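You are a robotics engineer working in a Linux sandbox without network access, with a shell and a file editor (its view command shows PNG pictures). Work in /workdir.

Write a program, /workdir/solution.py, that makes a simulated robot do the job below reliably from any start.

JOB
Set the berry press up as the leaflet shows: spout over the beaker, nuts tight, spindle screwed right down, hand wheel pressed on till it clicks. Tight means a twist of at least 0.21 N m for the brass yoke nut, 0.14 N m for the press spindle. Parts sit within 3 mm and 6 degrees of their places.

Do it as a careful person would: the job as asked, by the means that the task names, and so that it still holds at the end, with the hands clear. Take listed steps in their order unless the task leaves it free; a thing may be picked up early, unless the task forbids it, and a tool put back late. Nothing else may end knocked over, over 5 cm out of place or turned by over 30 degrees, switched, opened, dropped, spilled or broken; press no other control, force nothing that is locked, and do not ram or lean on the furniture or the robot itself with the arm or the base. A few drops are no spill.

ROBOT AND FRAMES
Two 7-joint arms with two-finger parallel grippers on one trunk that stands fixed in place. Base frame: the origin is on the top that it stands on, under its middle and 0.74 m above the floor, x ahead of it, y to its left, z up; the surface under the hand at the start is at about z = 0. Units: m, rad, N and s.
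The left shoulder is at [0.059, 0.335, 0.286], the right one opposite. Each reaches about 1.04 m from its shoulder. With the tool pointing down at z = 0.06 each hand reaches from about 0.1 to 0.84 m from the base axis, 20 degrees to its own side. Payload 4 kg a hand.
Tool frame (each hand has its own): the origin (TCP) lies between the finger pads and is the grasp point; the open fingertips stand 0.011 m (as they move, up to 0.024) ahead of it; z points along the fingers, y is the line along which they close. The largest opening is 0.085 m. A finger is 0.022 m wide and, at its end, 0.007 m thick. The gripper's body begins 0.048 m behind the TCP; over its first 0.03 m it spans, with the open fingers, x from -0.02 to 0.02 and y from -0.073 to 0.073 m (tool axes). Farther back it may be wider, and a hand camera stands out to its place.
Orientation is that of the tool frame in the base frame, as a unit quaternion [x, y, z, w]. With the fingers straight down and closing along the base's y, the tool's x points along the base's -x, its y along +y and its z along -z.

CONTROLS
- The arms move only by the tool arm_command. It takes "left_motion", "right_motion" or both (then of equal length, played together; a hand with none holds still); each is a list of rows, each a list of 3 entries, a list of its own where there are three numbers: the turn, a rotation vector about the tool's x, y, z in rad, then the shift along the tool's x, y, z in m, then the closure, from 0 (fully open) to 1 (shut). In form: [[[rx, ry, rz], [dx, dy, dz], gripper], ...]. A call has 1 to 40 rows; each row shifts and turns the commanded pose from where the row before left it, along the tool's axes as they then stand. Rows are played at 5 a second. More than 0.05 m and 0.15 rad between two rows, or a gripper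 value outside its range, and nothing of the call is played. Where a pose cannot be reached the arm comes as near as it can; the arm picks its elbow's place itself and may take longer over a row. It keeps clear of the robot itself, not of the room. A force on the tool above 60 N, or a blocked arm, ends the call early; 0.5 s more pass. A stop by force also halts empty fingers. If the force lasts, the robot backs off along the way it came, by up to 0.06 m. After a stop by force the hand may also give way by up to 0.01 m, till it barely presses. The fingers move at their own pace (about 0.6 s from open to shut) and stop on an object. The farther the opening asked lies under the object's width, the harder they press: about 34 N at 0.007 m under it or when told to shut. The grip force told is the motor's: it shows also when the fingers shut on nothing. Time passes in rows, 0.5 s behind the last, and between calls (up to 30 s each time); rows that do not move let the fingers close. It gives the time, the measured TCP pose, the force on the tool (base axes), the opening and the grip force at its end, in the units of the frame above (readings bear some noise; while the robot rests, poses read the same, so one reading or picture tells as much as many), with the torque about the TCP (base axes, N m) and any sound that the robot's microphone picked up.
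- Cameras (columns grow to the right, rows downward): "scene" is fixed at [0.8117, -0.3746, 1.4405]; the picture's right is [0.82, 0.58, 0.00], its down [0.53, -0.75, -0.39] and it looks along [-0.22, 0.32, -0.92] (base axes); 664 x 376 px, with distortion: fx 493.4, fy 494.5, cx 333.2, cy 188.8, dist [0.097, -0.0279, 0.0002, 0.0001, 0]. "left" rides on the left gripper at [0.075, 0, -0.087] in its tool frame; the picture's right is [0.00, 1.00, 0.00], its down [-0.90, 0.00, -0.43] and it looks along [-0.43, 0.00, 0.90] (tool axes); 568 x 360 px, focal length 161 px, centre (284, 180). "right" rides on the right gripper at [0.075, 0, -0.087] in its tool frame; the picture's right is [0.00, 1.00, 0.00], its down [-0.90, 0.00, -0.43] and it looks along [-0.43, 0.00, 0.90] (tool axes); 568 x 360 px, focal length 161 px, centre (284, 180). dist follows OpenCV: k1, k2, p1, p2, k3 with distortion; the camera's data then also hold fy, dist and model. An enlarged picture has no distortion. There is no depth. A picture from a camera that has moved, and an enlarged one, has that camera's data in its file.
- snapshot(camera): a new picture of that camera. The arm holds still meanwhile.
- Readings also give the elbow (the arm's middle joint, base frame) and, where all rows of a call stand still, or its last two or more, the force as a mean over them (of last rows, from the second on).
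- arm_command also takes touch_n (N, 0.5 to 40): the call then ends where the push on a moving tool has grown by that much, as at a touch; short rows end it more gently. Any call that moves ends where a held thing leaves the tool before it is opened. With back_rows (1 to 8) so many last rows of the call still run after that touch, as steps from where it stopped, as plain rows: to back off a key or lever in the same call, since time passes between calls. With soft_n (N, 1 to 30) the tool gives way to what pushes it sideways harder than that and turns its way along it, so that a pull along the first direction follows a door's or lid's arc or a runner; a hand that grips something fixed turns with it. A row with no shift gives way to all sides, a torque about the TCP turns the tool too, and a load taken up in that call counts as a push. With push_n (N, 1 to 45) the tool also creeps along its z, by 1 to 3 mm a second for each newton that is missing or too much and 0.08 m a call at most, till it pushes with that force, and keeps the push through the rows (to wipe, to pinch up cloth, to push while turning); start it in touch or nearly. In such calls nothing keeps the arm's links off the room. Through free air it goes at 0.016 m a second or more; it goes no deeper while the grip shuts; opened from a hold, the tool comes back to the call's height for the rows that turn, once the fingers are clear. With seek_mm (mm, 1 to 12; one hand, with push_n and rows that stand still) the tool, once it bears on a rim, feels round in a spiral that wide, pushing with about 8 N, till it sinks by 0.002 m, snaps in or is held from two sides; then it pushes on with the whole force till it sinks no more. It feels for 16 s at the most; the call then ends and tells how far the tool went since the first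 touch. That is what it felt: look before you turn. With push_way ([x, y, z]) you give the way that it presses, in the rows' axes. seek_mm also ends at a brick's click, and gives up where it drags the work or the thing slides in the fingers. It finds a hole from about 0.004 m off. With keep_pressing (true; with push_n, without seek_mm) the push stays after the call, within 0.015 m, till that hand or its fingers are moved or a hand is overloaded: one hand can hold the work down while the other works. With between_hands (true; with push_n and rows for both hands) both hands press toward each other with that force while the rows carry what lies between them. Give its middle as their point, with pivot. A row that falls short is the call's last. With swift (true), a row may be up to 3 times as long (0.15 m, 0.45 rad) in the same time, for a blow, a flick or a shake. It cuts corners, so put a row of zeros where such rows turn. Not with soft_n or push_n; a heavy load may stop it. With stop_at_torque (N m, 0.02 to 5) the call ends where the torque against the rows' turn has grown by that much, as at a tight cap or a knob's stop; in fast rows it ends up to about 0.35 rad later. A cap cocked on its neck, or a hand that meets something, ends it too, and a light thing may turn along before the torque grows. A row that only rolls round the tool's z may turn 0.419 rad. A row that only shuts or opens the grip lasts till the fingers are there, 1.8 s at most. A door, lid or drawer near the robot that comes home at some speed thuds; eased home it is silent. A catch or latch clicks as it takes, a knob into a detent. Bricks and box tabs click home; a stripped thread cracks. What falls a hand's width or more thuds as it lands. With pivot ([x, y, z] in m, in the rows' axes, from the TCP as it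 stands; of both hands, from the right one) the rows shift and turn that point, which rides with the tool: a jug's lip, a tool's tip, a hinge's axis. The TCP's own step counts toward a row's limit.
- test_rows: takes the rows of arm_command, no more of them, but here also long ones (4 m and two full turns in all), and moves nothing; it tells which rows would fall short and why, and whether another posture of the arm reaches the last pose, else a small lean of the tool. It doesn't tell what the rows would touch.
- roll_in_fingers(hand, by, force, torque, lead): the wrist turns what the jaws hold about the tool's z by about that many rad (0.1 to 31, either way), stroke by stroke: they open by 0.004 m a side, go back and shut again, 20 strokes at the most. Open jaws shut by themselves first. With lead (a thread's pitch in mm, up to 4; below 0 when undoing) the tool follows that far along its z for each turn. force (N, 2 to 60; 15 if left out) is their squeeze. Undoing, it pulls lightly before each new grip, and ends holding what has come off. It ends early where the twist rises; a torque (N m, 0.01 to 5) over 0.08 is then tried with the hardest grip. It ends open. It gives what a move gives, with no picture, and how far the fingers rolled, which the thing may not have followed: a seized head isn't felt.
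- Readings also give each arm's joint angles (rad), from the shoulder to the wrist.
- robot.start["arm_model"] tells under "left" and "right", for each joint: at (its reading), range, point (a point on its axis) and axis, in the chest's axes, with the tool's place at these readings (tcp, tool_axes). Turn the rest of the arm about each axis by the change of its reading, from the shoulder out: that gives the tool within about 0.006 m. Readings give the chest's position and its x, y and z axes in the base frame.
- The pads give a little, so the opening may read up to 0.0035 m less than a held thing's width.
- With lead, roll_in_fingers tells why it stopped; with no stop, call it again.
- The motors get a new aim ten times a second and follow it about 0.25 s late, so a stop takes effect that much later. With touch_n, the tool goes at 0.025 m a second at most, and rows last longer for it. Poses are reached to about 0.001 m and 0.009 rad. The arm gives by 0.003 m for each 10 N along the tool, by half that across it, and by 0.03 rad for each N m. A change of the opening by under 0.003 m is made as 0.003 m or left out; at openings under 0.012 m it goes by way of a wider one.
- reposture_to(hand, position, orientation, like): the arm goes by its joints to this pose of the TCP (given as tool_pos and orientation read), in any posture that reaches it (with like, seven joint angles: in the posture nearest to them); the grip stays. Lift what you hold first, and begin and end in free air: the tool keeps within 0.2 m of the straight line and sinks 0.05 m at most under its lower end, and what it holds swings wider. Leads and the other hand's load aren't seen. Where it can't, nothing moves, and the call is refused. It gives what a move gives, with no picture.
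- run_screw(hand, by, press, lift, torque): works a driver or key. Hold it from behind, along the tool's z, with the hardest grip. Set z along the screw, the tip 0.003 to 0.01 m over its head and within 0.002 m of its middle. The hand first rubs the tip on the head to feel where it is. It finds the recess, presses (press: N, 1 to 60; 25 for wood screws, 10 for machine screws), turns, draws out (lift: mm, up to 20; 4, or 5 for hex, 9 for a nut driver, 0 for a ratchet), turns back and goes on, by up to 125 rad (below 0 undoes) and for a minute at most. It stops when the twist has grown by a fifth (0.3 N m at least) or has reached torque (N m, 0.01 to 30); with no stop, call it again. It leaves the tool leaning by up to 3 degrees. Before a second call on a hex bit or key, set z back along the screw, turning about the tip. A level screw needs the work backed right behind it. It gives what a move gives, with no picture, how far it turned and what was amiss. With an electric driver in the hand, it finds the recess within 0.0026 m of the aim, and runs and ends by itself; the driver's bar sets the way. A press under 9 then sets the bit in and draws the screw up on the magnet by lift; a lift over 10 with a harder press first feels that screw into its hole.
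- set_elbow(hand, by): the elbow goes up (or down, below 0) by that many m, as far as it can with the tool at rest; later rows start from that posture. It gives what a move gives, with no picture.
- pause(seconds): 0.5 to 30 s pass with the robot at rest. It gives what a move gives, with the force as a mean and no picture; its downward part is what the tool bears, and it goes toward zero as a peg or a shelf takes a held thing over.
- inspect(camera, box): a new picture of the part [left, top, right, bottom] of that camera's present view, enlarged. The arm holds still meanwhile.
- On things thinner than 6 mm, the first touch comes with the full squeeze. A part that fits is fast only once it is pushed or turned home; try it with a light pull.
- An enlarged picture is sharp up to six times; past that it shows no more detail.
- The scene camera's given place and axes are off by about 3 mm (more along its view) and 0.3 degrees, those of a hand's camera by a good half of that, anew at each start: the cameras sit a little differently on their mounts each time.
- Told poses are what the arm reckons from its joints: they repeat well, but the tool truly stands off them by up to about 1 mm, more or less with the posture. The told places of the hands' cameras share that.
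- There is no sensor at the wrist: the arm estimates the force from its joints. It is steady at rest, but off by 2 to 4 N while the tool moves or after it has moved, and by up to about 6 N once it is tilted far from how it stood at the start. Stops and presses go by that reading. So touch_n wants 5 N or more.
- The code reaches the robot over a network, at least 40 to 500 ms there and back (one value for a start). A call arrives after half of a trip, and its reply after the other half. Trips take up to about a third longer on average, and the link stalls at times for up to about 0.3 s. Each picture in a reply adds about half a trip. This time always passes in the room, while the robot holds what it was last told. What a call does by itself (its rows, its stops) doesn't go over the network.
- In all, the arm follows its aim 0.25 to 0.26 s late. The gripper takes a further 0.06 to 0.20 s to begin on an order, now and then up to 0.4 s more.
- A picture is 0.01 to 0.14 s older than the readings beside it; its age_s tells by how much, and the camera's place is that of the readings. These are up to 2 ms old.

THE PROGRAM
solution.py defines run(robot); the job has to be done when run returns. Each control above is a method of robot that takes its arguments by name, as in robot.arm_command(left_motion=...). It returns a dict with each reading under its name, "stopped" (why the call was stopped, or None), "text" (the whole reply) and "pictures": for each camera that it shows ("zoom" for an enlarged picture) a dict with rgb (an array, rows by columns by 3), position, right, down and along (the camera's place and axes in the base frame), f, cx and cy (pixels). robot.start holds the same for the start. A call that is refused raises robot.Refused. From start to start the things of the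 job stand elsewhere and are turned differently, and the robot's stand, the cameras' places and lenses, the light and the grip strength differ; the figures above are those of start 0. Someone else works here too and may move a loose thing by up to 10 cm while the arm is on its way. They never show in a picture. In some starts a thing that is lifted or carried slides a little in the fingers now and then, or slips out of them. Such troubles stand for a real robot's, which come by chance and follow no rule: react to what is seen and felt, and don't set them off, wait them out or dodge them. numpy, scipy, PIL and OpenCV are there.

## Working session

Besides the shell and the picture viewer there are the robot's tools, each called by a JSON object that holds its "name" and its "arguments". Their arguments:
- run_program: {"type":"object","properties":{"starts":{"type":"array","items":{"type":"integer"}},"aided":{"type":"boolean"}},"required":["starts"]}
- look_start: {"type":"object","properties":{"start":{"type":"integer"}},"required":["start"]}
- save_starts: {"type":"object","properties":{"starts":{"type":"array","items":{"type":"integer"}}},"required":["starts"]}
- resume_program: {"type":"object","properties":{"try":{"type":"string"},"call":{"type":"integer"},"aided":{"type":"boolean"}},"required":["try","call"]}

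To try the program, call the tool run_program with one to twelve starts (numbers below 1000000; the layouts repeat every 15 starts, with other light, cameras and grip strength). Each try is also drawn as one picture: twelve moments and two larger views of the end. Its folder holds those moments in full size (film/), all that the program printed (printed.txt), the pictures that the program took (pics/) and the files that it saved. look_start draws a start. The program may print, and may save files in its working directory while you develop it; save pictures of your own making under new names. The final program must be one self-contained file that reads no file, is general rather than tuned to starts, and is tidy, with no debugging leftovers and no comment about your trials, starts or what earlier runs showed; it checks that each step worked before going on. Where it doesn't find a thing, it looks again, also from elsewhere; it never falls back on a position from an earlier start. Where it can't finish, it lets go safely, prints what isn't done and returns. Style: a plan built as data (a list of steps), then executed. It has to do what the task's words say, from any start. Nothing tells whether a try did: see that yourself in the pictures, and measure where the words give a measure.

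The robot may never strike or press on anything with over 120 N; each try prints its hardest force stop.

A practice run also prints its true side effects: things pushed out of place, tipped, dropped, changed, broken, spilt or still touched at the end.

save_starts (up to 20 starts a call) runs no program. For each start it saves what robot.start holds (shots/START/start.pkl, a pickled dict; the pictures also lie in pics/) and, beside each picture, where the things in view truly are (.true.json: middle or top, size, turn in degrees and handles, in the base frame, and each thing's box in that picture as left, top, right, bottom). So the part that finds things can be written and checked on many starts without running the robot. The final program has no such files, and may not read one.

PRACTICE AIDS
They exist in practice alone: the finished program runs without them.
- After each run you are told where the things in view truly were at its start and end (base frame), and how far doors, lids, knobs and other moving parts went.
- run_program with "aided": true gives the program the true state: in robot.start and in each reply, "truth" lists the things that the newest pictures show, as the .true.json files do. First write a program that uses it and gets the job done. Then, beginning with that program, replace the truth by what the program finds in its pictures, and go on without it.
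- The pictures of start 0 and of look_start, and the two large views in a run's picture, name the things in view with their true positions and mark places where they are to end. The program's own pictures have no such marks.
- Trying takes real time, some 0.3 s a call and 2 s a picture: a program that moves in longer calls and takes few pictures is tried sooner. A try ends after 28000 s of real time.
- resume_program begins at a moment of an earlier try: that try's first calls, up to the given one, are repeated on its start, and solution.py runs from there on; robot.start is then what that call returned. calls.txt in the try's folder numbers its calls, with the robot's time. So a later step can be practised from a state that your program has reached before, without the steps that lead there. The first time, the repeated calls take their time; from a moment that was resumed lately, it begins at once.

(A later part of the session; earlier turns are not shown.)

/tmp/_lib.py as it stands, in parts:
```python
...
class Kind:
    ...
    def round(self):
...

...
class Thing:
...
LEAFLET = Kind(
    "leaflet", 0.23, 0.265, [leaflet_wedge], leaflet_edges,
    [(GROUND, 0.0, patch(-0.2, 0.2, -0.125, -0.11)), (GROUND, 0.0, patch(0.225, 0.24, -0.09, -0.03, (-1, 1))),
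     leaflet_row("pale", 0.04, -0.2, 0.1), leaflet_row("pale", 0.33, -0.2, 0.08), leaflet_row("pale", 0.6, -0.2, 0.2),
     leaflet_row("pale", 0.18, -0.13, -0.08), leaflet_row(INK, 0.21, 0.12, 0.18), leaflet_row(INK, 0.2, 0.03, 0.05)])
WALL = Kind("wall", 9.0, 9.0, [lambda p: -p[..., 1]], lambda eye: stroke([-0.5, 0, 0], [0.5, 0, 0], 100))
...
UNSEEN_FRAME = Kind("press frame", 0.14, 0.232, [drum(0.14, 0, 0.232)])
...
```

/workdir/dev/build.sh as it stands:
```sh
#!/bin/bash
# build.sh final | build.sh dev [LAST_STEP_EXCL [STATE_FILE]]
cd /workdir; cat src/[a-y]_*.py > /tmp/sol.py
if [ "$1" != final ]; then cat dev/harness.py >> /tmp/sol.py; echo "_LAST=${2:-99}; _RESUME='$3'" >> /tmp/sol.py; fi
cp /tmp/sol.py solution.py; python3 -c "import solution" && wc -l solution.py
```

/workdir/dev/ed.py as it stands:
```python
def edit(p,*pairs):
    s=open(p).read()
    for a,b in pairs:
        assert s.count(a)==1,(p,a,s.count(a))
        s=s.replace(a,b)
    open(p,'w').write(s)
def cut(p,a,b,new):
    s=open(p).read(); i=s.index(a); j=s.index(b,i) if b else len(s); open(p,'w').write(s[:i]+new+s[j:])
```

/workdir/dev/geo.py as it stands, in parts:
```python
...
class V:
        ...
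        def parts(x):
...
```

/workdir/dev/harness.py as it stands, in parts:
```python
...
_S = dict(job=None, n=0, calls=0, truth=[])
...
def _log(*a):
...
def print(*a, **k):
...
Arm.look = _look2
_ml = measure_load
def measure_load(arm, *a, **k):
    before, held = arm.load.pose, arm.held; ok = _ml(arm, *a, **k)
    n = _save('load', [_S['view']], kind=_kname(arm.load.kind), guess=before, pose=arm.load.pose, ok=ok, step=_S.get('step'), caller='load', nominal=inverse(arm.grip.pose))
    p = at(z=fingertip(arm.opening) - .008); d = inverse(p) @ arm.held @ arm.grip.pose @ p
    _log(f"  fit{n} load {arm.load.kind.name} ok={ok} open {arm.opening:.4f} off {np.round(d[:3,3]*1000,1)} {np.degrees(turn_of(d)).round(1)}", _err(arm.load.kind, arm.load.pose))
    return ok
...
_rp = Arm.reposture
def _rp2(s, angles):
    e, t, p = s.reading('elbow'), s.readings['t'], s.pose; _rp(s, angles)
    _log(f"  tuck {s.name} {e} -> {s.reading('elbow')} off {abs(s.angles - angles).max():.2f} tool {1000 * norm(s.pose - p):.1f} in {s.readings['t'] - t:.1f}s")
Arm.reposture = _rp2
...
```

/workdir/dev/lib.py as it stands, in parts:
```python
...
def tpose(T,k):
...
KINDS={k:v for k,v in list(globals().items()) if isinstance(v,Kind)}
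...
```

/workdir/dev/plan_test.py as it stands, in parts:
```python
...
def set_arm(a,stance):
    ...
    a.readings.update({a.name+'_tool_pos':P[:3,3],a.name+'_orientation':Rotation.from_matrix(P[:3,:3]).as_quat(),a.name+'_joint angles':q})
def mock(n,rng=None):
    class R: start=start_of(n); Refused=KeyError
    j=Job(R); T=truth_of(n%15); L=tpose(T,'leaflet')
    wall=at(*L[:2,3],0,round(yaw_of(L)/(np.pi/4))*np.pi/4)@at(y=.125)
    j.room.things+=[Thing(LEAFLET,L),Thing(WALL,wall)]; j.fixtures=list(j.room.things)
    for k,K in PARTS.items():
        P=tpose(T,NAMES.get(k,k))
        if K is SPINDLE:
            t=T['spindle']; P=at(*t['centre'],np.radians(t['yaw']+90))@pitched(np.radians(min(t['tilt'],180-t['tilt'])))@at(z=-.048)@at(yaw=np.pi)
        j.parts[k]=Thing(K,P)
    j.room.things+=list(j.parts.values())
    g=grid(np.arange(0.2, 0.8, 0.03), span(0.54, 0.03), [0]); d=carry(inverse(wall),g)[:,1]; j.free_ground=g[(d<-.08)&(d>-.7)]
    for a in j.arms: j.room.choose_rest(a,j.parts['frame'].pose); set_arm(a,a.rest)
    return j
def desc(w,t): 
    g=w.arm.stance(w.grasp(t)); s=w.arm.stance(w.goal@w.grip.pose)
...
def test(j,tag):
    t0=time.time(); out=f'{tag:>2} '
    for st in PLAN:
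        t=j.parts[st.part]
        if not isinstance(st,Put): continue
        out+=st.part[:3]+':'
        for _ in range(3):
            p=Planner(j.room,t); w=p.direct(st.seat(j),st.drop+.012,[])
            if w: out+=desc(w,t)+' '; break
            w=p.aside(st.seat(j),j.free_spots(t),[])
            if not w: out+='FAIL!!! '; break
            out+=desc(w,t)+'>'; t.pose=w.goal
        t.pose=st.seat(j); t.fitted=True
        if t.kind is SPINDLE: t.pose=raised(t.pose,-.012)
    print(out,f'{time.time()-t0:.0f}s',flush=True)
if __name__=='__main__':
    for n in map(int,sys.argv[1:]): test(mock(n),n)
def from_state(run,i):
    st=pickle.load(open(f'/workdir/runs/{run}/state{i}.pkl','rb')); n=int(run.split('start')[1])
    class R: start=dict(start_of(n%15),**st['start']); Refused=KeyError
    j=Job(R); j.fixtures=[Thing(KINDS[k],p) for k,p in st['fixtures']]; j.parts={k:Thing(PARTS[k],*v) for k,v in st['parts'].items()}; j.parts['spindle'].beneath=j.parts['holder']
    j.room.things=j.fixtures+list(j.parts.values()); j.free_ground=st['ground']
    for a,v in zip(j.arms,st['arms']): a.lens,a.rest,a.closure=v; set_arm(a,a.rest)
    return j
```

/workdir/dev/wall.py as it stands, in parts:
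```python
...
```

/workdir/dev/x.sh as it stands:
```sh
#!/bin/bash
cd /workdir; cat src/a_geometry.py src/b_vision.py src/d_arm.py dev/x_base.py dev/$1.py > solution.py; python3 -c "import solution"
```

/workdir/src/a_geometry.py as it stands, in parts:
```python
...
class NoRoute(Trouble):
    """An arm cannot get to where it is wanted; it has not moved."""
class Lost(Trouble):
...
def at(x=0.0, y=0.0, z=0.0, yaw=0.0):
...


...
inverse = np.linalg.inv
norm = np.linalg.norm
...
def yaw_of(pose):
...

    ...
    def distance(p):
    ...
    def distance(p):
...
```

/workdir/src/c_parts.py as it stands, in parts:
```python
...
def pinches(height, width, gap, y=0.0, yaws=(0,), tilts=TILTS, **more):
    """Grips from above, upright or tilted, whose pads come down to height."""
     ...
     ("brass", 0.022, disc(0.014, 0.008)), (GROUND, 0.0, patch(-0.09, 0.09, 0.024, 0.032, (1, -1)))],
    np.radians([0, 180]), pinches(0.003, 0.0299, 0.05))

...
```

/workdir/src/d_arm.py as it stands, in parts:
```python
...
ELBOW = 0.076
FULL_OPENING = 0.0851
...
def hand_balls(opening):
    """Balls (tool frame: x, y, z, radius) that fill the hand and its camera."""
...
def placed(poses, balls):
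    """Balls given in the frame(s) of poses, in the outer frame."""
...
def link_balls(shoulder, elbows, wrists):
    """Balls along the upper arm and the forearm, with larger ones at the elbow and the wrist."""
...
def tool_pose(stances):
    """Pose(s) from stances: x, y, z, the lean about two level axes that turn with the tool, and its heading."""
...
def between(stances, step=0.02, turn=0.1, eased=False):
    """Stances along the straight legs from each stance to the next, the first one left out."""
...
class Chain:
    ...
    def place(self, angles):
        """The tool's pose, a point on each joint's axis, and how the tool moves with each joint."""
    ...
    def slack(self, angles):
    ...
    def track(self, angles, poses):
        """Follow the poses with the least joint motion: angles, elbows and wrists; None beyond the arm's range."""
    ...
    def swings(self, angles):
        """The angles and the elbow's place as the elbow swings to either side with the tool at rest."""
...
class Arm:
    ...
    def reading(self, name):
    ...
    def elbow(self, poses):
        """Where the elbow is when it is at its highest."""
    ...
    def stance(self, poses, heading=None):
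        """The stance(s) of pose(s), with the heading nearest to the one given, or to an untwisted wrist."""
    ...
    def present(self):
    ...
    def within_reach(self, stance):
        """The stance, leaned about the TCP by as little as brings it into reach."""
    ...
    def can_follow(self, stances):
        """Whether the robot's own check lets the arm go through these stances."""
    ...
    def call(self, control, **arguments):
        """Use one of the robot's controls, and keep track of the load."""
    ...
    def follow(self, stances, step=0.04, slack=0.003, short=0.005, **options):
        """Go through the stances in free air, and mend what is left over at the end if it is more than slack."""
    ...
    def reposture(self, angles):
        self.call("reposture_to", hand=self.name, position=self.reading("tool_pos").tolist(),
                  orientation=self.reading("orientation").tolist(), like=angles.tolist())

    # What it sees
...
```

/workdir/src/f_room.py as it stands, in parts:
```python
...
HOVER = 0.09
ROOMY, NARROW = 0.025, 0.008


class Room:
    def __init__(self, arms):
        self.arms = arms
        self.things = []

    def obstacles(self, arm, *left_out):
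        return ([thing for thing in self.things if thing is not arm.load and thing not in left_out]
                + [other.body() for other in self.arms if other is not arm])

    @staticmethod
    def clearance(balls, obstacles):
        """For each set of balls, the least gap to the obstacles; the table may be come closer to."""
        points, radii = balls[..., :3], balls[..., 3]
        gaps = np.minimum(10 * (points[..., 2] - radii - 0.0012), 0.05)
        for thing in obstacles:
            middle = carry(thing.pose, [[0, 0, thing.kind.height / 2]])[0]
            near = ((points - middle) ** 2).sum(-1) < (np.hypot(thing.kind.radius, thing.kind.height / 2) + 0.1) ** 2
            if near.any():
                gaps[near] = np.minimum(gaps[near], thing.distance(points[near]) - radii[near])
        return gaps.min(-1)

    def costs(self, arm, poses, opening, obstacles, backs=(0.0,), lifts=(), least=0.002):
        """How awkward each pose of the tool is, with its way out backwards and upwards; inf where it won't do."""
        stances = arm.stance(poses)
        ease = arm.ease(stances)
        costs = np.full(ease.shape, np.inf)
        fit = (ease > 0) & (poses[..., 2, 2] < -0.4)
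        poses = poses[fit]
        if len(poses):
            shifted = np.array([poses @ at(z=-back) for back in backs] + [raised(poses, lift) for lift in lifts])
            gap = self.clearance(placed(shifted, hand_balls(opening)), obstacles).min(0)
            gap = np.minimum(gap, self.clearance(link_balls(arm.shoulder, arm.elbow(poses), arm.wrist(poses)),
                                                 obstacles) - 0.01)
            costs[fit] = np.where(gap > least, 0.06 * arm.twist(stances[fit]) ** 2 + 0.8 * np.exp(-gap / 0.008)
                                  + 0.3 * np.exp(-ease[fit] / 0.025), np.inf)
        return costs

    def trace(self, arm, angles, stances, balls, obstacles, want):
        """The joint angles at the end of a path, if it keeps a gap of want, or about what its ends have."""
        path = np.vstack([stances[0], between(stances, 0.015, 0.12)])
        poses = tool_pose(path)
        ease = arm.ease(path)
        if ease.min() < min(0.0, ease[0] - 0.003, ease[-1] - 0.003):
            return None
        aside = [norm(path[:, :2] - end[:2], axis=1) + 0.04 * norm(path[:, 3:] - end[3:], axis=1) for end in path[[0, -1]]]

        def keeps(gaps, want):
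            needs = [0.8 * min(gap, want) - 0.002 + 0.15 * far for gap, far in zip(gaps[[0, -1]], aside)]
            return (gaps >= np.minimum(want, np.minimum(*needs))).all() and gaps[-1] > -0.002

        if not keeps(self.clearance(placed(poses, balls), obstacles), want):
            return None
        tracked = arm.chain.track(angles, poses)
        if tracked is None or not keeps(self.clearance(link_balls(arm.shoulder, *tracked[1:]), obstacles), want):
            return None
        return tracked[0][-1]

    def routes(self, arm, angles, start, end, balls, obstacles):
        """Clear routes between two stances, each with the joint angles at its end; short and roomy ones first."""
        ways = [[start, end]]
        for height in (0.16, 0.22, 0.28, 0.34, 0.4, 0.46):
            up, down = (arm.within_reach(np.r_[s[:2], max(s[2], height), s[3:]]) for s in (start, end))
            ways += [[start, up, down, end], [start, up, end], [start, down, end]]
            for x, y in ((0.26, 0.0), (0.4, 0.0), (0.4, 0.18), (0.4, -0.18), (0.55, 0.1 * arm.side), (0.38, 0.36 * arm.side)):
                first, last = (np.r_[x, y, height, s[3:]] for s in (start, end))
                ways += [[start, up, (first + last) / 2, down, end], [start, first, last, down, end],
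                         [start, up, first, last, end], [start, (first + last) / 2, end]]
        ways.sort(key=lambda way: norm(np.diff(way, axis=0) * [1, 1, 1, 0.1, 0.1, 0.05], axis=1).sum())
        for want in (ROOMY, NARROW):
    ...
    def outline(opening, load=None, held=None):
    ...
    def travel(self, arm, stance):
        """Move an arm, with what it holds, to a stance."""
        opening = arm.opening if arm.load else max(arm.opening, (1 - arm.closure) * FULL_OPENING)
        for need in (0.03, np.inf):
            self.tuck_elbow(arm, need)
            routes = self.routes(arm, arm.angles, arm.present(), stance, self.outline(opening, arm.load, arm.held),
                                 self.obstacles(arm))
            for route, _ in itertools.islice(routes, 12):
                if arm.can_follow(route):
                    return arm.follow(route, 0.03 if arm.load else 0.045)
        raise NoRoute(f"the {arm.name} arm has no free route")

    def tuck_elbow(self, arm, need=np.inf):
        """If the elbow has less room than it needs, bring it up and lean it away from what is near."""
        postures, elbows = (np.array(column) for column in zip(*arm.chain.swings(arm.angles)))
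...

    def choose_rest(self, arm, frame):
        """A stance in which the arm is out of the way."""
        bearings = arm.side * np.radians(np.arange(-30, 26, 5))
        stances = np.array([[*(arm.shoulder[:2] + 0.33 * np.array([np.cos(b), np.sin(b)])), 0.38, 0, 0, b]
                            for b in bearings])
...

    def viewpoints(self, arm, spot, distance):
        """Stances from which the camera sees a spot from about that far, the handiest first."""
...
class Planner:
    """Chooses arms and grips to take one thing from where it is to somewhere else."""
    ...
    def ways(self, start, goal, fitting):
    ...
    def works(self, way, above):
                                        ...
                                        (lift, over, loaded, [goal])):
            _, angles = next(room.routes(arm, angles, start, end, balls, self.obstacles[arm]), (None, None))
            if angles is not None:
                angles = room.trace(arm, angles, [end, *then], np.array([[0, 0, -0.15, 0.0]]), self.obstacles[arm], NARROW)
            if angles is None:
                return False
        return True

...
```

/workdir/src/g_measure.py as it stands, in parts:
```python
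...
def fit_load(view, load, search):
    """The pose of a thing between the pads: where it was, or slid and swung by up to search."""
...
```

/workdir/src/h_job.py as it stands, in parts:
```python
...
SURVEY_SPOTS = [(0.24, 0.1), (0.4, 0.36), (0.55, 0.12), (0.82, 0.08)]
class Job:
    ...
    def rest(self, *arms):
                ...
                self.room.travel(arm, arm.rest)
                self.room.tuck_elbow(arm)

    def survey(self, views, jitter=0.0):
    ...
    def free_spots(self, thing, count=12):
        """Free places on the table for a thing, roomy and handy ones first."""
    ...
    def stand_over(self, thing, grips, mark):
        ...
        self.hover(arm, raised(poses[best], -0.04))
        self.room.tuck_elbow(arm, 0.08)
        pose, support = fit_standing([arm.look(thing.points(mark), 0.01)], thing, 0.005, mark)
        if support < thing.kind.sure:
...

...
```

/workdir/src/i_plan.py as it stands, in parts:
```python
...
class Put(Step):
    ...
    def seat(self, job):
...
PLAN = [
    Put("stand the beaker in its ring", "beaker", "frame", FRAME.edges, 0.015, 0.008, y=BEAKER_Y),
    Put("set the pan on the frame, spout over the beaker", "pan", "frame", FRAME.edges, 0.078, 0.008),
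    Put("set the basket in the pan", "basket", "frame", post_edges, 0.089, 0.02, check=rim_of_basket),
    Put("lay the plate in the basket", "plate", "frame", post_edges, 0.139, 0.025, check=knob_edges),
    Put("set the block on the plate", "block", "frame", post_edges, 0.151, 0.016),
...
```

```bash
cd /workdir && cat > /tmp/e.py <<'E'
exec(open('/workdir/dev/ed.py').read())
edit('dev/plan_test.py',
("def mock(n,rng=None):","""def set_q(a,q):
    P,pts,_=a.chain.place(q)
    a.readings.update({a.name+'_tool_pos':P[:3,3],a.name+'_orientation':Rotation.from_matrix(P[:3,:3]).as_quat(),a.name+'_joint angles':q,a.name+'_elbow':pts[3]})
def _follow(a,stances,*_,**k):
    t=a.chain.track(a.angles,tool_pose(between([a.present(),*stances])));  set_q(a,t[0][-1]); LOG.append(('move',a.name,abs(t[1][:,1]).max()))
def _rep(a,q):
    P=a.pose; e=a.chain.place(a.angles)[1][3]; dev=max(norm(a.chain.place(a.angles+s*(q-a.angles))[0][:3,3]-P[:3,3]) for s in (.25,.5,.75)); set_q(a,q); LOG.append(('tuck',a.name,e,a.reading('elbow'),round(dev*1000,1)))
LOG=[]; Arm.follow=_follow; Arm.reposture=_rep; Arm.can_follow=lambda a,s:True
def mock(n,rng=None):"""),
("""    wall=at(*L[:2,3],0,round(yaw_of(L)/(np.pi/4))*np.pi/4)@at(y=.125)
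    j.room.things+=[Thing(LEAFLET,L),Thing(WALL,wall)]; j.fixtures=list(j.room.things)
""","""    wy=round(yaw_of(L)/(np.pi/4))*np.pi/4; wall=at(yaw=wy)@at(y={0:.428,4:.428,2:.783,1:.584}[abs(round(wy/np.pi*4))])
    j.leaflet.pose,j.wall.pose=L,wall; j.room.things=list(j.fixtures)
    fr=tpose(T,'frame'); j.room.things=j.fixtures+[Thing(UNSEEN_FRAME,fr)]
    for a in j.arms: j.room.choose_rest(a,fr)
    j.rest()
    for a in j.arms:
        for x,y in SURVEY_SPOTS:
            spot=np.array([x,a.side*y,0.]); st=j.room.viewpoints(a,spot,.42)
            if st and min(t.distance(spot) for t in j.fixtures)>.03:
                try: j.room.travel(a,st[0][1])
                except NoRoute: print(n,'no view',a.name,x,y)
        j.rest(a)
    j.room.things=list(j.fixtures)
"""),
("    for a in j.arms: j.room.choose_rest(a,j.parts['frame'].pose); set_arm(a,a.rest)\n",""),
("    print(out,f'{time.time()-t0:.0f}s',flush=True)","    print(out,f'{time.time()-t0:.0f}s',flush=True)\n    if os.environ.get('V'): print(*LOG,sep='\\n')\n    LOG.clear()"),
("j.fixtures=[Thing(KINDS[k],p) for k,p in st['fixtures']];","j.fixtures=[Thing(KINDS[k],p) for k,p in st['fixtures']]; j.leaflet,j.wall=j.fixtures[1:];"),
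("set_arm(a,a.rest)\n    return j","set_arm(a,a.rest)\n    for a in j.arms: j.room.tuck_elbow(a)\n    return j"))
E
python3 /tmp/e.py; V=1 python3 dev/plan_test.py 63 64;  (python3 dev/plan_test.py 0 1 2 3 4 5 6 7 > /tmp/a.txt 2>&1 &  python3 dev/plan_test.py 8 9 10 11 12 13 14 > /tmp/b.txt 2>&1; wait); cat /tmp/a.txt /tmp/b.txt
```

```text
63 bea:L20/20(0.6) pan:L45/45(1.9)>L0/0(0.9) bas:R0/0(0.1) pla:L0/0(0.2) blo:L0/0(0.4) yok:R0/0(0.2) fir:L3/3(0.3) sec:R10/10(0.4) spi:L32/55(0.8) whe:L20/20(0.6)  26s
('move', 'left', np.float64(0.3455144250686575))
('tuck', 'right', array([ 0.1613, -0.366 ,  0.6929]), array([ 0.1283, -0.3007,  0.7001]), np.float64(8.9))
('move', 'right', np.float64(0.3243505986997717))
('tuck', 'right', array([ 0.0742, -0.3243,  0.7065]), array([ 0.0682, -0.3137,  0.7065]), np.float64(1.1))
('move', 'left', np.float64(0.3421756041732665))
('move', 'left', np.float64(0.3394121806010676))
('move', 'left', np.float64(0.3438452402553141))
('move', 'left', np.float64(0.3090396441872494))
('move', 'left', np.float64(0.3582662789405532))
('move', 'right', np.float64(0.29775669827375595))
('move', 'right', np.float64(0.18882264131383678))
('move', 'right', np.float64(0.1435633846056497))
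('move', 'right', np.float64(0.3083312573489224))
('tuck', 'right', array([ 0.067 , -0.3114,  0.7064]), array([ 0.0423, -0.2502,  0.6989]), np.float64(3.9))
64 bea:L0/0(0.1) pan:R0/0(0.6) bas:L0/0(0.1) pla:L0/0(0.3) blo:R0/0(0.3) yok:L0/0(0.2) fir:R0/0(0.2) sec:R0/0(0.2) spi:L34/55(1.2) whe:R0/0(0.2)  3s
('move', 'left', np.float64(0.33802485100030144))
('move', 'right', np.float64(0.4183137751514696))
('move', 'left', np.float64(0.36309500498477876))
('move', 'left', np.float64(0.3618161198247821))
('move', 'left', np.float64(0.33815871057413116))
('move', 'right', np.float64(0.3365430837898866))
('move', 'right', np.float64(0.3243956897386368))
('move', 'right', np.float64(0.3487659992839537))
 0 bea:R3/3(0.2) pan:L10/10(0.8) bas:R0/0(0.1) pla:R0/0(0.2) blo:R0/0(0.4) yok:R3/3(0.3) fir:L0/0(0.3) sec:R0/0(0.2) spi:L6/5(0.4)>R29/55(0.4) whe:L38/38(1.0)  44s
 1 bea:R0/0(0.1) pan:R0/0(0.7) bas:R0/0(0.1) pla:R0/0(0.2) blo:R3/3(0.4) yok:R10/10(0.4) fir:R0/0(0.2) sec:R0/0(0.2) spi:R33/45(0.9) whe:L38/38(0.9)  20s
 2 bea:L3/3(0.2) pan:R30/30(1.1)>L0/0(0.5) bas:R0/0(0.1) pla:L20/20(0.9) blo:L0/0(0.3) yok:R0/0(0.1) fir:L0/0(0.2) sec:L0/0(0.2) spi:L32/55(1.0) whe:L10/10(0.5)  18s
 3 bea:L20/20(0.6) pan:L45/45(1.9)>L0/0(0.9) bas:R0/0(0.1) pla:L0/0(0.2) blo:L0/0(0.4) yok:R0/0(0.2) fir:L3/3(0.3) sec:R10/10(0.4) spi:L32/55(0.8) whe:L20/20(0.6)  28s
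 4 bea:L0/0(0.1) pan:R0/0(0.6) bas:L0/0(0.1) pla:L0/0(0.3) blo:R0/0(0.3) yok:L0/0(0.2) fir:R0/0(0.2) sec:R0/0(0.2) spi:L34/55(1.2) whe:R0/0(0.2)  4s
 5 bea:L0/0(0.1) pan:R0/0(0.7) bas:R0/0(0.1) pla:R0/0(0.3) blo:L0/0(0.3) yok:R0/0(0.2) fir:R3/3(0.4) sec:R0/0(0.2) spi:R6/5(0.6)>R39/45(0.3) whe:L10/10(0.5)  26s
 6 bea:R0/0(0.1) pan:R0/0(0.5) bas:R3/3(0.2) pla:R0/0(0.2) blo:R20/20(0.7) yok:R0/0(0.1) fir:R0/0(0.2) sec:L0/0(0.3) spi:L6/16(0.5)>R39/45(0.3) whe:L30/30(0.8)  22s
 7 bea:R0/0(0.1) pan:FAIL!!! bas:L0/0(0.1) pla:R3/3(0.3) blo:R20/20(0.7) yok:L0/0(0.2) fir:R0/0(0.2) sec:R0/0(0.2) spi:R18/14(1.4)>R29/55(0.4) whe:L38/38(0.9)  75s
 8 bea:L0/0(0.1) pan:L30/30(1.1)>L0/0(0.5) bas:R0/0(0.1) pla:L0/0(0.2) blo:L0/0(0.3) yok:R3/3(0.3) fir:L0/0(0.3) sec:R3/3(0.3) spi:L15/4(0.9)>R39/45(0.3) whe:L10/10(0.4)  51s
 9 bea:R0/0(0.1) pan:L20/20(0.8) bas:L0/0(0.1) pla:L0/0(0.2) blo:R0/0(0.3) yok:L0/0(0.2) fir:L0/0(0.2) sec:R0/0(0.2) spi:R15/4(0.5)>L39/45(0.1) whe:R0/0(0.2)  20s
10 bea:R0/0(0.1) pan:R3/3(0.5) bas:R0/0(0.1) pla:R10/10(0.4) blo:R0/0(0.4) yok:R0/0(0.2) fir:L0/0(0.2) sec:L0/0(0.3) spi:L27/55(1.3) whe:L38/38(1.0)  18s
11 bea:L10/10(0.3) pan:R30/30(1.3)>L0/0(0.6) bas:L0/0(0.1) pla:L20/20(0.7) blo:L0/0(0.3) yok:L10/10(0.6) fir:L0/0(0.7) sec:L0/0(0.3) spi:L29/55(0.6) whe:L0/0(0.3)  8s
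12 bea:L10/10(0.4) pan:L20/20(0.8) bas:R0/0(0.1) pla:R0/0(0.2) blo:R0/0(0.4) yok:L0/0(0.3) fir:L10/10(0.4) sec:R0/0(0.2) spi:R32/55(0.7) whe:R0/0(0.2)  3s
13 bea:R0/0(0.1) pan:R20/20(1.3) bas:L0/0(0.2) pla:R0/0(0.2) blo:L20/20(0.7) yok:R20/20(0.8) fir:L0/0(0.3) sec:R0/0(0.5) spi:R26/29(1.1)>R2/15(0.8)>R39/45(0.5) whe:R30/30(0.8)  81s
14 bea:L0/0(0.1) pan:R30/30(1.4)>L0/0(0.7) bas:R0/0(0.1) pla:L10/10(0.4) blo:L0/0(0.3) yok:R0/0(0.1) fir:R0/0(0.2) sec:L0/0(0.3) spi:L32/55(0.5) whe:L10/10(0.4)  11s
```

```bash
cd /workdir && cat > /tmp/t.py <<'E'
__name__='x'; exec(open('/workdir/dev/plan_test.py').read())
j=mock(7); t=j.parts['pan']; st=PLAN[1]
b=j.parts['beaker']; b.pose=PLAN[0].seat(j)
for a in j.arms: print(a.name,a.present(),a.angles,a.reading('elbow'))
p=Planner(j.room,t); W=p.ways(t.pose,st.seat(j),True); print(len(W))
def why(s,way,above):
    arm, grip, room = way.arm, way.grip, s.room
    grasp = arm.stance(way.grasp(s.thing)); goal = arm.stance(way.goal @ grip.pose)
    hover = arm.within_reach(arm.stance(tool_pose(grasp) @ at(z=-HOVER), grasp[5]))
    lift, over = (arm.within_reach(x + [0, 0, up, 0, 0, 0]) for x, up in ((grasp, HOVER), (goal, above)))
    loaded = room.outline(grip.width, s.thing, inverse(grip.pose)); angles = arm.angles
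    for i,(start, end, balls, then) in enumerate(((arm.present(), hover, hand_balls(FULL_OPENING), [grasp, lift]),(lift, over, loaded, [goal]))):
        _, angles = next(room.routes(arm, angles, start, end, balls, s.obstacles[arm]), (None, None))
        if angles is None: return f'route {i} {end} {room.clearance(placed(tool_pose(end),balls),s.obstacles[arm]):.3f}'
        angles = room.trace(arm, angles, [end, *then], np.array([[0, 0, -0.15, 0.0]]), s.obstacles[arm], NARROW)
        if angles is None: return f'then {i}'
    return 'ok'
for w in W[:6]: print(desc(w,t),w.arm.stance(w.grasp(t)),why(p,w,.02))
for spot in j.free_spots(t)[:2]:
  for yaw in (0,2,4):
    for w in p.ways(t.pose,at(*spot,yaw),False)[:2]: print(spot,desc(w,t),w.arm.stance(w.grasp(t)),why(p,w,.09))
E
python3 /tmp/t.py; grep "take juice" runs/025_start67/log.txt
```

```text
[ 59  108.7] take juice pan left cost 0.87 grasp [ 0.1257 -0.1079  0.0395 -0.      0.3491 -0.2673] goal [ 0.4274 -0.1226  0.1179 -0.      0.3491 -1.4921]Traceback (most recent call last):
  File "/tmp/t.py", line 1, in <module>
    __name__='x'; exec(open('/workdir/dev/plan_test.py').read())
                  ~~~~^^^^^^^^^^^^^^^^^^^^^^^^^^^^^^^^^^^^^^^^^^
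  File "<string>", line 1, in <module>
  File "<string>", line 4, in <module>
  File "/tmp/_lib.py", line 453, in <module>
    @dataclass(eq=False)
     ~~~~~~~~~^^^^^^^^^^
    return _process_class(cls, init, repr, eq, order, unsafe_hash,
                          frozen, match_args, kw_only, slots,
                          weakref_slot)
    and _is_type(type, cls, dataclasses, dataclasses.KW_ONLY,
        ~~~~~~~~^^^^^^^^^^^^^^^^^^^^^^^^^^^^^^^^^^^^^^^^^^^^^
                 _is_kw_only))):
                 ^^^^^^^^^^^^
    ns = sys.modules.get(cls.__module__).__dict__
         ^^^^^^^^^^^^^^^^^^^^^^^^^^^^^^^^^^^^^^^^
AttributeError: 'NoneType' object has no attribute '__dict__'. Did you mean: '__dir__'?
```

```bash
cd /workdir && sed -i "s/^if __name__=='__main__':/if sys.argv[0].endswith('plan_test.py'):/" dev/plan_test.py && sed -i "s/^__name__='x'; //" /tmp/t.py && python3 /tmp/t.py
```

```text
left [ 0.389  0.33   0.38   0.    -0.     0.   ] [ 1.4189  0.1879  1.6979  1.6185 -0.1865  1.5477  0.2852] [0.0856 0.2481 0.698 ]
right [ 0.3581 -0.4695  0.38    0.     -0.     -0.4363] [-1.2087  0.0817 -0.8313  1.5682  0.0603  1.5183 -0.0601] [ 0.0636 -0.3603  0.7056]
4
L20/20(0.9) [ 0.1261 -0.1094  0.0399 -0.      0.3491 -0.2443] route 0 [ 0.1559 -0.1168  0.1244 -0.      0.3491 -0.2443] 0.050
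L10/10(1.1) [ 0.1233 -0.1087  0.0391 -0.      0.1745 -0.2443] route 0 [ 0.1385 -0.1125  0.1278 -0.      0.1745 -0.2443] 0.050
L10/10(1.7) [ 0.1233 -0.1087  0.0391 -0.     -0.1745 -3.3859] then 0
L20/20(1.7) [ 0.1261 -0.1094  0.0399 -0.     -0.3491 -3.3859] then 0
[ 0.2  -0.15  0.  ] L3/3(1.1) [ 0.1723 -0.0936  0.0381 -0.     -0.0524  0.8029] route 0 [ 0.1691 -0.097   0.128  -0.     -0.0524  0.8029] 0.050
[ 0.2  -0.15  0.  ] L3/3(1.3) [ 0.1723 -0.0936  0.0381 -0.      0.0524 -2.3387] route 0 [ 0.1691 -0.097   0.128  -0.      0.0524 -2.3387] 0.050
[ 0.2  -0.15  0.  ] L0/0(0.1) [ 0.1861 -0.0401  0.0376 -0.     -0.     -1.2915] route 0 [ 0.1861 -0.0401  0.1276 -0.     -0.     -1.2915] 0.050
[ 0.2  -0.15  0.  ] L3/3(0.1) [ 0.1859 -0.0392  0.0381 -0.     -0.0524 -1.2915] then 0
[ 0.2  -0.15  0.  ] L0/0(0.1) [ 0.1861 -0.0401  0.0376 -0.     -0.     -1.2915] route 0 [ 0.1861 -0.0401  0.1276 -0.     -0.     -1.2915] 0.050
[ 0.2  -0.15  0.  ] L3/3(0.1) [ 0.1864 -0.0409  0.0381 -0.      0.0524 -1.2915] route 0 [ 0.1877 -0.0454  0.128  -0.      0.0524 -1.2915] 0.050
[ 0.26 -0.18  0.  ] L0/0(0.5) [ 0.1729 -0.093   0.0376 -0.     -0.      0.8029] route 0 [ 0.1729 -0.093   0.1276 -0.     -0.      0.8029] 0.050
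[ 0.26 -0.18  0.  ] L3/3(0.5) [ 0.1735 -0.0923  0.0381 -0.      0.0524  0.8029] route 0 [ 0.1768 -0.0889  0.128  -0.      0.0524  0.8029] 0.050
[ 0.26 -0.18  0.  ] L0/0(0.1) [ 0.1861 -0.0401  0.0376 -0.     -0.     -1.2915] route 0 [ 0.1861 -0.0401  0.1276 -0.     -0.     -1.2915] 0.050
[ 0.26 -0.18  0.  ] L3/3(0.1) [ 0.1864 -0.0409  0.0381 -0.      0.0524 -1.2915] route 0 [ 0.1877 -0.0454  0.128  -0.      0.0524 -1.2915] 0.050
[ 0.26 -0.18  0.  ] L0/0(0.1) [ 0.1861 -0.0401  0.0376 -0.     -0.     -1.2915] route 0 [ 0.1861 -0.0401  0.1276 -0.     -0.     -1.2915] 0.050
[ 0.26 -0.18  0.  ] L3/3(0.1) [ 0.1864 -0.0409  0.0381 -0.      0.0524 -1.2915] route 0 [ 0.1877 -0.0454  0.128  -0.      0.0524 -1.2915] 0.050
```

```bash
cd /workdir && cat > /tmp/e.py <<'E'
exec(open('/workdir/dev/ed.py').read())
cut('src/f_room.py','    def trace(self','    @staticmethod\n    def outline','''    @staticmethod
    def postures(arm, angles, obstacles, loyalty=0.06):
        """A few joint angles for one pose of the tool; those with the elbow up and well clear come first."""
        postures, elbows = (np.array(column) for column in zip(*arm.chain.swings(angles)))
        gaps = np.min([thing.distance(elbows) for thing in obstacles], axis=0) - ELBOW
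        costs = norm(elbows - arm.elbow(arm.chain.place(angles)[0]), axis=1) + 0.25 * np.exp(-gaps / 0.04)
        costs += [np.exp(-arm.chain.slack(posture) / 0.05) for posture in postures]
        costs[0] -= loyalty
        chosen = []
        for index in costs.argsort():
            if (gaps[index] > 0 or not index) and all(norm(postures[index] - other) > 0.3 for other in chosen):
                chosen.append(postures[index])
        return chosen[:4] or [angles]

    def trace(self, arm, postures, stances, balls, obstacles, want):
        """The joint angles at both ends of a path, if it keeps a gap of want, or about what it has at an end."""
        path = np.vstack([stances[0], between(stances, 0.015, 0.12)])
        poses = tool_pose(path)
        ease = arm.ease(path)
        if ease.min() < min(0.0, ease[0] - 0.003, ease[-1] - 0.003):
            return None

        def keeps(gaps, ends):
            needs = [0.8 * min(gaps[end], want) - 0.002 + 0.15 * norm(path[:, :2] - path[end, :2], axis=1)
                     + 0.006 * norm(path[:, 3:] - path[end, 3:], axis=1) for end in ends]
            return (gaps >= np.minimum(want, np.min(needs, axis=0))).all() and gaps[-1] > -0.002

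        if keeps(self.clearance(placed(poses, balls), obstacles), (0, -1)):
            for angles in postures:
                tracked = arm.chain.track(angles, poses)
                if tracked and keeps(self.clearance(link_balls(arm.shoulder, *tracked[1:]), obstacles), (0,)):
                    return angles, tracked[0][-1]
        return None

    def routes(self, arm, angles, start, end, balls, obstacles):
        """Clear routes between two stances, with the joint angles at both ends; short and roomy ones first."""
        ways = [[start, end]]
        for height in (0.16, 0.22, 0.28, 0.34, 0.4, 0.46):
            up, down = (arm.within_reach(np.r_[s[:2], max(s[2], height), s[3:]]) for s in (start, end))
            ways += [[start, up, down, end], [start, up, end], [start, down, end]]
            for x, y in ((0.26, 0), (0.4, 0), (0.4, 0.18), (0.4, -0.18), (0.55, 0.1), (0.38, 0.36)):
                first, last = (np.r_[x, y * arm.side, height, s[3:]] for s in (start, end))
                ways += [[start, up, (first + last) / 2, down, end], [start, first, last, down, end],
                         [start, up, first, last, end], [start, (first + last) / 2, end]]
        ways.sort(key=lambda way: norm(np.diff(way, axis=0) * [1, 1, 1, 0.1, 0.1, 0.05], axis=1).sum())
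        free = self.clearance(placed(tool_pose(start), balls), obstacles) > 0.012
        postures = self.postures(arm, angles, obstacles) if free else [angles]
        for want in (ROOMY, NARROW):
            traces = ((way[1:], self.trace(arm, postures, way, balls, obstacles, want)) for way in ways)
            yield from ((route, *ends) for route, ends in traces if ends)

''')
cut('src/f_room.py','        for need in (0.03, np.inf):','    def choose_rest','''        routes = self.routes(arm, arm.angles, arm.present(), stance, self.outline(opening, arm.load, arm.held),
                             self.obstacles(arm))
        for route, angles, _ in itertools.islice(routes, 12):
            arm.reposture(angles)
            if arm.can_follow(route):
                return arm.follow(route, 0.03 if arm.load else 0.045)
        raise NoRoute(f"the {arm.name} arm has no free route")

''')
edit('src/f_room.py',('''            _, angles = next(room.routes(arm, angles, start, end, balls, self.obstacles[arm]), (None, None))
            if angles is not None:
                angles = room.trace(arm, angles, [end, *then], np.array([[0, 0, -0.15, 0.0]]), self.obstacles[arm], NARROW)
            if angles is None:
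                return False
''','''            routes = itertools.islice(room.routes(arm, angles, start, end, balls, obstacles), 1)
            ends = next((room.trace(arm, [after], [end, *then], WRIST, obstacles, NARROW) for *_, after in routes), None)
            if not ends:
                return False
            angles = ends[1]
'''),
('        angles = arm.angles\n        for start','        angles, obstacles = arm.angles, self.obstacles[arm]\n        for start'),
('ROOMY, NARROW = 0.025, 0.008\n','ROOMY, NARROW = 0.025, 0.008\nWRIST = np.array([[0, 0, -0.15, 0.0]])\n'))
edit('src/d_arm.py',('''        self.call("reposture_to", hand=self.name, position=self.reading("tool_pos").tolist(),
                  orientation=self.reading("orientation").tolist(), like=angles.tolist())
''','''        """Swing the elbow, so that the tool stands as before with these joint angles."""
        if norm(angles - self.angles) > 0.05:
            self.call("reposture_to", hand=self.name, position=self.reading("tool_pos").tolist(),
                      orientation=self.reading("orientation").tolist(), like=angles.tolist())
'''))
edit('src/h_job.py',('                self.room.tuck_elbow(arm)\n',''),
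('        self.room.tuck_elbow(arm, 0.08)\n','        arm.reposture(self.room.postures(arm, arm.angles, self.room.obstacles(arm), 0.02)[0])\n'))
edit('dev/harness.py',("    e, t, p = s.reading('elbow'), s.readings['t'], s.pose; _rp(s, angles)\n    _log(","    e, t, p = s.reading('elbow'), s.readings['t'], s.pose; _rp(s, angles)\n    if s.readings['t'] > t: _log("))
edit('dev/plan_test.py',("def _rep(a,q):\n","def _rep(a,q):\n    if norm(q-a.angles)<.05: return\n"),("\n    for a in j.arms: j.room.tuck_elbow(a)",""))
E
python3 /tmp/e.py; V=1 python3 dev/plan_test.py 63;  (python3 dev/plan_test.py 0 1 2 3 4 5 6 7 > /tmp/a.txt 2>&1 &  python3 dev/plan_test.py 8 9 10 11 12 13 14 > /tmp/b.txt 2>&1; wait); cat /tmp/a.txt /tmp/b.txt
```

```text
63 bea:L20/20(0.6) pan:L45/45(1.9)>L0/0(0.9) bas:R0/0(0.1) pla:L0/0(0.2) blo:R0/0(0.3) yok:R0/0(0.2) fir:L3/3(0.3) sec:R10/10(0.4) spi:L32/55(0.8) whe:R3/3(0.6)  6s
('tuck', 'left', array([0.1902, 0.3429, 0.6859]), array([0.1572, 0.2847, 0.6928]), np.float64(6.9))
('move', 'left', np.float64(0.3344550268478317))
('tuck', 'right', array([ 0.1613, -0.366 ,  0.6929]), array([ 0.1283, -0.3007,  0.7001]), np.float64(8.9))
('move', 'right', np.float64(0.3243505986997717))
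('move', 'left', np.float64(0.39097922594953194))
('move', 'left', np.float64(0.38428706949028774))
('move', 'left', np.float64(0.3392164038162797))
('move', 'left', np.float64(0.24141172333670663))
('move', 'left', np.float64(0.3348221782545443))
('move', 'right', np.float64(0.3187908243020505))
('move', 'right', np.float64(0.2524195233125882))
('move', 'right', np.float64(0.23527631953500794))
('move', 'right', np.float64(0.3247026686897828))
 0 bea:L0/0(0.1) pan:L0/0(0.7) bas:R0/0(0.1) pla:R0/0(0.2) blo:R0/0(0.4) yok:R3/3(0.3) fir:L0/0(0.3) sec:R0/0(0.2) spi:L6/5(0.4)>R39/45(0.3) whe:L38/38(1.0)  24s
 1 bea:R0/0(0.1) pan:R0/0(0.7) bas:R0/0(0.1) pla:R0/0(0.2) blo:R3/3(0.4) yok:R10/10(0.4) fir:L0/0(0.2) sec:R0/0(0.2) spi:R33/45(0.9) whe:L38/38(0.9)  6s
 2 bea:L3/3(0.2) pan:R20/20(1.0) bas:R0/0(0.1) pla:R20/20(0.8) blo:R0/0(0.3) yok:R0/0(0.1) fir:L0/0(0.2) sec:L0/0(0.2) spi:L32/55(1.0) whe:L10/10(0.5)  5s
 3 bea:L20/20(0.6) pan:L45/45(1.9)>L0/0(0.9) bas:R0/0(0.1) pla:L0/0(0.2) blo:R0/0(0.3) yok:R0/0(0.2) fir:L3/3(0.3) sec:R10/10(0.4) spi:L32/55(0.8) whe:R3/3(0.6)  7s
 4 bea:L0/0(0.1) pan:R0/0(0.6) bas:L0/0(0.1) pla:L0/0(0.3) blo:R0/0(0.3) yok:L0/0(0.2) fir:R0/0(0.2) sec:R0/0(0.2) spi:L34/55(1.2) whe:R0/0(0.2)  4s
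 5 bea:L0/0(0.1) pan:R0/0(0.7) bas:R0/0(0.1) pla:R0/0(0.3) blo:L0/0(0.3) yok:R0/0(0.2) fir:R3/3(0.4) sec:R0/0(0.2) spi:L6/5(0.6)>R29/55(0.6) whe:L10/10(0.5)  15s
 6 bea:R0/0(0.1) pan:R0/0(0.5) bas:R3/3(0.2) pla:R0/0(0.2) blo:R20/20(0.7) yok:R0/0(0.1) fir:R0/0(0.2) sec:L0/0(0.3) spi:L6/16(0.5)>R39/45(0.3) whe:L30/30(0.8)  14s
 7 bea:R0/0(0.1) pan:L10/10(1.7) bas:L0/0(0.1) pla:R3/3(0.3) blo:R20/20(0.7) yok:L0/0(0.2) fir:R0/0(0.2) sec:R0/0(0.2) spi:L12/8(1.0)>L39/45(0.3) whe:L38/38(0.9)  32s
 8 bea:L0/0(0.1) pan:L30/30(1.1)>L0/0(0.5) bas:R0/0(0.1) pla:L0/0(0.2) blo:L0/0(0.3) yok:R3/3(0.3) fir:L0/0(0.3) sec:R3/3(0.3) spi:R16/5(0.9)>L39/45(0.4) whe:L10/10(0.4)  35s
 9 bea:R0/0(0.1) pan:L20/20(0.8) bas:L0/0(0.1) pla:L0/0(0.2) blo:R0/0(0.3) yok:L0/0(0.2) fir:L0/0(0.2) sec:R0/0(0.2) spi:R15/4(0.5)>L39/45(0.1) whe:R0/0(0.2)  20s
10 bea:L0/0(0.1) pan:R0/0(0.5) bas:R0/0(0.1) pla:R10/10(0.4) blo:R0/0(0.4) yok:R0/0(0.2) fir:L0/0(0.2) sec:L0/0(0.3) spi:L27/55(1.3) whe:L38/38(1.0)  4s
11 bea:L10/10(0.3) pan:R30/30(1.3)>L0/0(0.6) bas:L0/0(0.1) pla:R10/10(0.5) blo:L0/0(0.3) yok:L10/10(0.6) fir:L0/0(0.7) sec:L0/0(0.3) spi:L29/55(0.6) whe:L0/0(0.3)  5s
12 bea:L10/10(0.4) pan:L20/20(0.8) bas:R0/0(0.1) pla:R0/0(0.2) blo:R0/0(0.4) yok:L0/0(0.3) fir:L10/10(0.4) sec:R0/0(0.2) spi:R32/55(0.7) whe:R0/0(0.2)  3s
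13 bea:R0/0(0.1) pan:R20/20(1.3) bas:L0/0(0.2) pla:R0/0(0.2) blo:L20/20(0.7) yok:R20/20(0.8) fir:L0/0(0.3) sec:R0/0(0.5) spi:R26/29(1.1)>L39/45(0.3) whe:R30/30(0.8)  38s
14 bea:L0/0(0.1) pan:R30/30(1.4)>L0/0(0.7) bas:R0/0(0.1) pla:L10/10(0.4) blo:L0/0(0.3) yok:R0/0(0.1) fir:R0/0(0.2) sec:L0/0(0.3) spi:L32/55(0.5) whe:L10/10(0.4)  10s
```

```bash
cd /workdir && cat > dev/stat.py <<'E'
import re,sys,glob,collections,numpy as np
S=collections.defaultdict(list)
for p in sorted(glob.glob(f'/workdir/runs/{sys.argv[1]}/log.txt')):
    n=p.split('start')[1].split('/')[0]; step=-1
    for l in open(p):
        m=re.search(r'STEP (\d+)',l)
        if m: step=int(m[1])
        m=re.search(r'fit(\d+) (\w+) (.*?) s=([-\d.]+) moved.*?(?:err \[(.*?)\](?: yaw ([-\d.]+))?|$)',l)
        if m:
            e=np.array(m[5].split(),float) if m[5] else np.zeros(3)
            S[m[2]+' '+m[3]+(f' @{step}' if m[2]=='peek' else '')].append((float(m[4]),np.hypot(*e[:2]),abs(float(m[6] or 0)),f'{n}:{m[1]}'))
        m=re.search(r'fit(\d+) load (.*?) ok=(\w+).*?off \[(.*?)\] \[(.*?)\]',l)
        if m:
            o=np.array(m[4].split(),float); r=np.array(m[5].split(),float)
            if m[3]!='True' or abs(o).max()>3 or abs(r).max()>5: print(n,l.strip()[:170])
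        if 'seek' in l or 'felt' in l or 'spiral' in l or 'crack' in l or 'leant' in l: print(n,step,l.strip()[:230])
for k,v in sorted(S.items()):
    s=sorted(v); e=sorted(v,key=lambda x:-x[1])
    print(f'{k:34s} n={len(v):3d} med {s[len(s)//2][0]:.2f} low',' '.join(f'{x[0]:.2f}({x[3]})' for x in s[:3]),'| err',' '.join(f'{x[1]:.1f}({x[3]})' for x in e[:2]),'yaw %.1f'%max(x[2] for x in v))
E
python3 dev/stat.py '025*' | grep -v "leant"
```

```text
68 [ 90  166.8]   fit16 load juice pan ok=True open 0.0036 off [ 0.  -0.2  8.9] [ 0.3  0.3 -0. ] err [-0.5 -0.9 -1.3] yaw -0.1 tilt 0.3/1
68 [ 93  171.5]   fit17 load juice pan ok=True open 0.0036 off [ 0.1 -0.3  9. ] [0.3 0.1 0. ] err [-0.4 -1.  -0.7] yaw -0.6 tilt 0.2/1
69 [181  301.4]   fit38 load yoke ok=True open 0.0300 off [0.2 0.  3.1] [-0.2  0.9 -0.1] err [-0.8 -0.6  0.1] yaw -0.6 tilt 1.2/0
check_seat basket                  n= 11 med 0.67 low 0.61(62:26) 0.62(63:24) 0.65(59:24) | err 1.7(60:29) 1.0(62:26) yaw 0.0
check_seat beaker                  n= 11 med 0.95 low 0.92(68:9) 0.92(59:9) 0.92(69:9) | err 1.4(69:9) 1.3(67:9) yaw 0.0
check_seat hand wheel              n= 16 med 0.95 low 0.82(59:80) 0.83(68:76) 0.94(69:73) | err 1.3(69:71) 1.3(60:90) yaw 0.0
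check_seat juice pan               n= 11 med 0.81 low 0.55(58:20) 0.62(67:15) 0.68(69:15) | err 1.2(66:15) 1.2(58:20) yaw 8.4
check_seat nut                     n= 33 med 0.75 low 0.53(69:53) 0.62(68:58) 0.63(59:60) | err 1.5(62:60) 1.4(69:55) yaw 0.0
check_seat press plate             n= 11 med 0.95 low 0.85(59:30) 0.90(63:30) 0.93(61:27) | err 1.1(69:27) 0.8(62:32) yaw 0.0
check_seat pressure block          n= 11 med 0.89 low 0.78(63:36) 0.78(62:38) 0.79(59:36) | err 1.2(67:33) 0.7(62:38) yaw 0.0
check_seat spindle                 n= 16 med 0.58 low 0.52(69:65) 0.52(67:67) 0.53(61:67) | err 2.3(60:80) 1.7(62:67) yaw 0.0
check_seat yoke                    n=  9 med 0.76 low 0.67(62:44) 0.68(65:39) 0.75(60:47) | err 1.7(58:45) 1.1(68:42) yaw 0.6
examine spindle holder             n=  6 med 0.73 low 0.60(69:56) 0.67(59:63) 0.71(68:59) | err 0.2(59:63) 0.2(68:59) yaw 0.2
find_parts juice pan               n= 13 med 0.66 low 0.51(63:2) 0.59(62:2) 0.60(60:2) | err 4.1(61:2) 2.5(69:2) yaw 2.7
follow_frame press frame           n= 27 med 0.52 low 0.38(59:53) 0.40(65:50) 0.42(60:72) | err 2.5(60:1) 2.2(65:1) yaw 1.6
locate basket                      n= 26 med 0.62 low 0.04(60:17) 0.49(62:21) 0.53(63:19) | err 79.4(60:17) 1.4(60:24) yaw 0.0
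locate beaker                      n= 24 med 0.98 low 0.04(62:5) 0.90(67:5) 0.91(69:5) | err 96.8(62:5) 1.5(60:4) yaw 0.0
locate hand wheel                  n= 16 med 0.96 low 0.77(68:69) 0.87(59:73) 0.87(62:71) | err 1.8(67:71) 1.8(62:70) yaw 0.0
locate juice pan                   n= 30 med 0.89 low 0.54(58:11) 0.58(58:10) 0.77(66:11) | err 3.6(58:11) 2.1(58:10) yaw 1.4
locate nut                         n= 38 med 0.82 low 0.22(59:52) 0.65(69:40) 0.66(59:43) | err 65.8(59:52) 1.9(62:53) yaw 0.0
locate press plate                 n= 22 med 0.95 low 0.87(66:23) 0.90(59:26) 0.90(58:29) | err 1.0(61:22) 1.0(61:23) yaw 0.0
locate pressure block              n= 22 med 0.92 low 0.66(62:33) 0.69(59:31) 0.71(63:31) | err 1.2(62:34) 1.1(63:31) yaw 0.0
locate spindle                     n= 39 med 0.74 low 0.58(62:61) 0.62(65:62) 0.63(61:62) | err 2.0(60:71) 1.8(69:57) yaw 0.0
locate yoke                        n= 30 med 0.85 low 0.04(66:35) 0.35(66:54) 0.39(66:42) | err 69.4(66:35) 34.4(63:38) yaw 0.7
peek press frame @0                n= 11 med 0.87 low 0.77(63:6) 0.78(68:6) 0.78(62:11) | err 1.6(62:11) 1.5(61:6) yaw 0.6
peek press frame @1                n= 11 med 0.70 low 0.58(67:12) 0.63(58:17) 0.64(68:15) | err 2.0(61:12) 1.7(60:12) yaw 0.6
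peek press frame @2                n= 11 med 0.79 low 0.67(58:24) 0.69(62:23) 0.71(59:21) | err 1.2(61:18) 1.1(62:23) yaw 0.6
peek press frame @3                n= 11 med 0.79 low 0.70(63:27) 0.72(62:29) 0.73(60:32) | err 1.4(58:30) 1.2(66:24) yaw 0.7
peek press frame @4                n= 11 med 0.79 low 0.73(62:35) 0.74(60:38) 0.76(63:33) | err 1.5(69:30) 1.1(61:30) yaw 0.6
peek press frame @5                n=  9 med 0.80 low 0.72(61:36) 0.74(62:41) 0.78(69:36) | err 1.4(58:42) 1.3(61:36) yaw 0.4
peek press frame @6                n=  9 med 0.88 low 0.54(62:47) 0.85(58:48) 0.85(61:42) | err 1.5(69:42) 1.4(61:42) yaw 0.4
peek press frame @8                n=  8 med 0.93 low 0.87(65:54) 0.89(59:57) 0.91(60:58) | err 1.3(69:50) 0.9(62:55) yaw 0.4
peek spindle @12                   n=  8 med 0.60 low 0.58(68:71) 0.58(65:75) 0.59(60:85) | err 1.7(60:85) 1.4(67:72) yaw 0.0
peek yoke @10                      n=  8 med 0.85 low 0.83(68:63) 0.83(65:67) 0.83(61:64) | err 1.4(60:77) 1.3(69:60) yaw 0.6
search_seat juice pan              n=  1 med 0.67 low 0.67(58:21) | err 0.9(58:21) yaw 0.0
stand_over hand wheel              n=  8 med 0.94 low 0.86(68:75) 0.90(59:79) 0.92(69:72) | err 1.6(69:72) 1.2(62:76) yaw 0.0
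stand_over nut                     n= 18 med 0.75 low 0.65(59:61) 0.66(68:57) 0.66(69:54) | err 1.3(69:46) 1.1(60:62) yaw 0.0
stand_over spindle                 n=  8 med 0.62 low 0.50(60:81) 0.59(68:67) 0.61(69:64) | err 1.5(60:81) 1.3(62:68) yaw 0.0
```

```bash
cd /workdir && cat > /tmp/e.py <<'E'
exec(open('/workdir/dev/ed.py').read())
edit('src/c_parts.py',("np.radians([0, 180]), pinches(0.003, 0.0299, 0.05))","np.radians([0, 180]), pinches(0.003, 0.0299, 0.05), 0.55)"))
edit('dev/harness.py',("_ml = measure_load\n","_fl = fit_load\ndef fit_load(*a):\n    r = _fl(*a); _S['sup'] = r[1]; return r\n_ml = measure_load\n"),("ok={ok} open","ok={ok} {_S['sup']:.2f} open"))
E
python3 /tmp/e.py; dev/build.sh dev
```

```text
2170 solution.py
```

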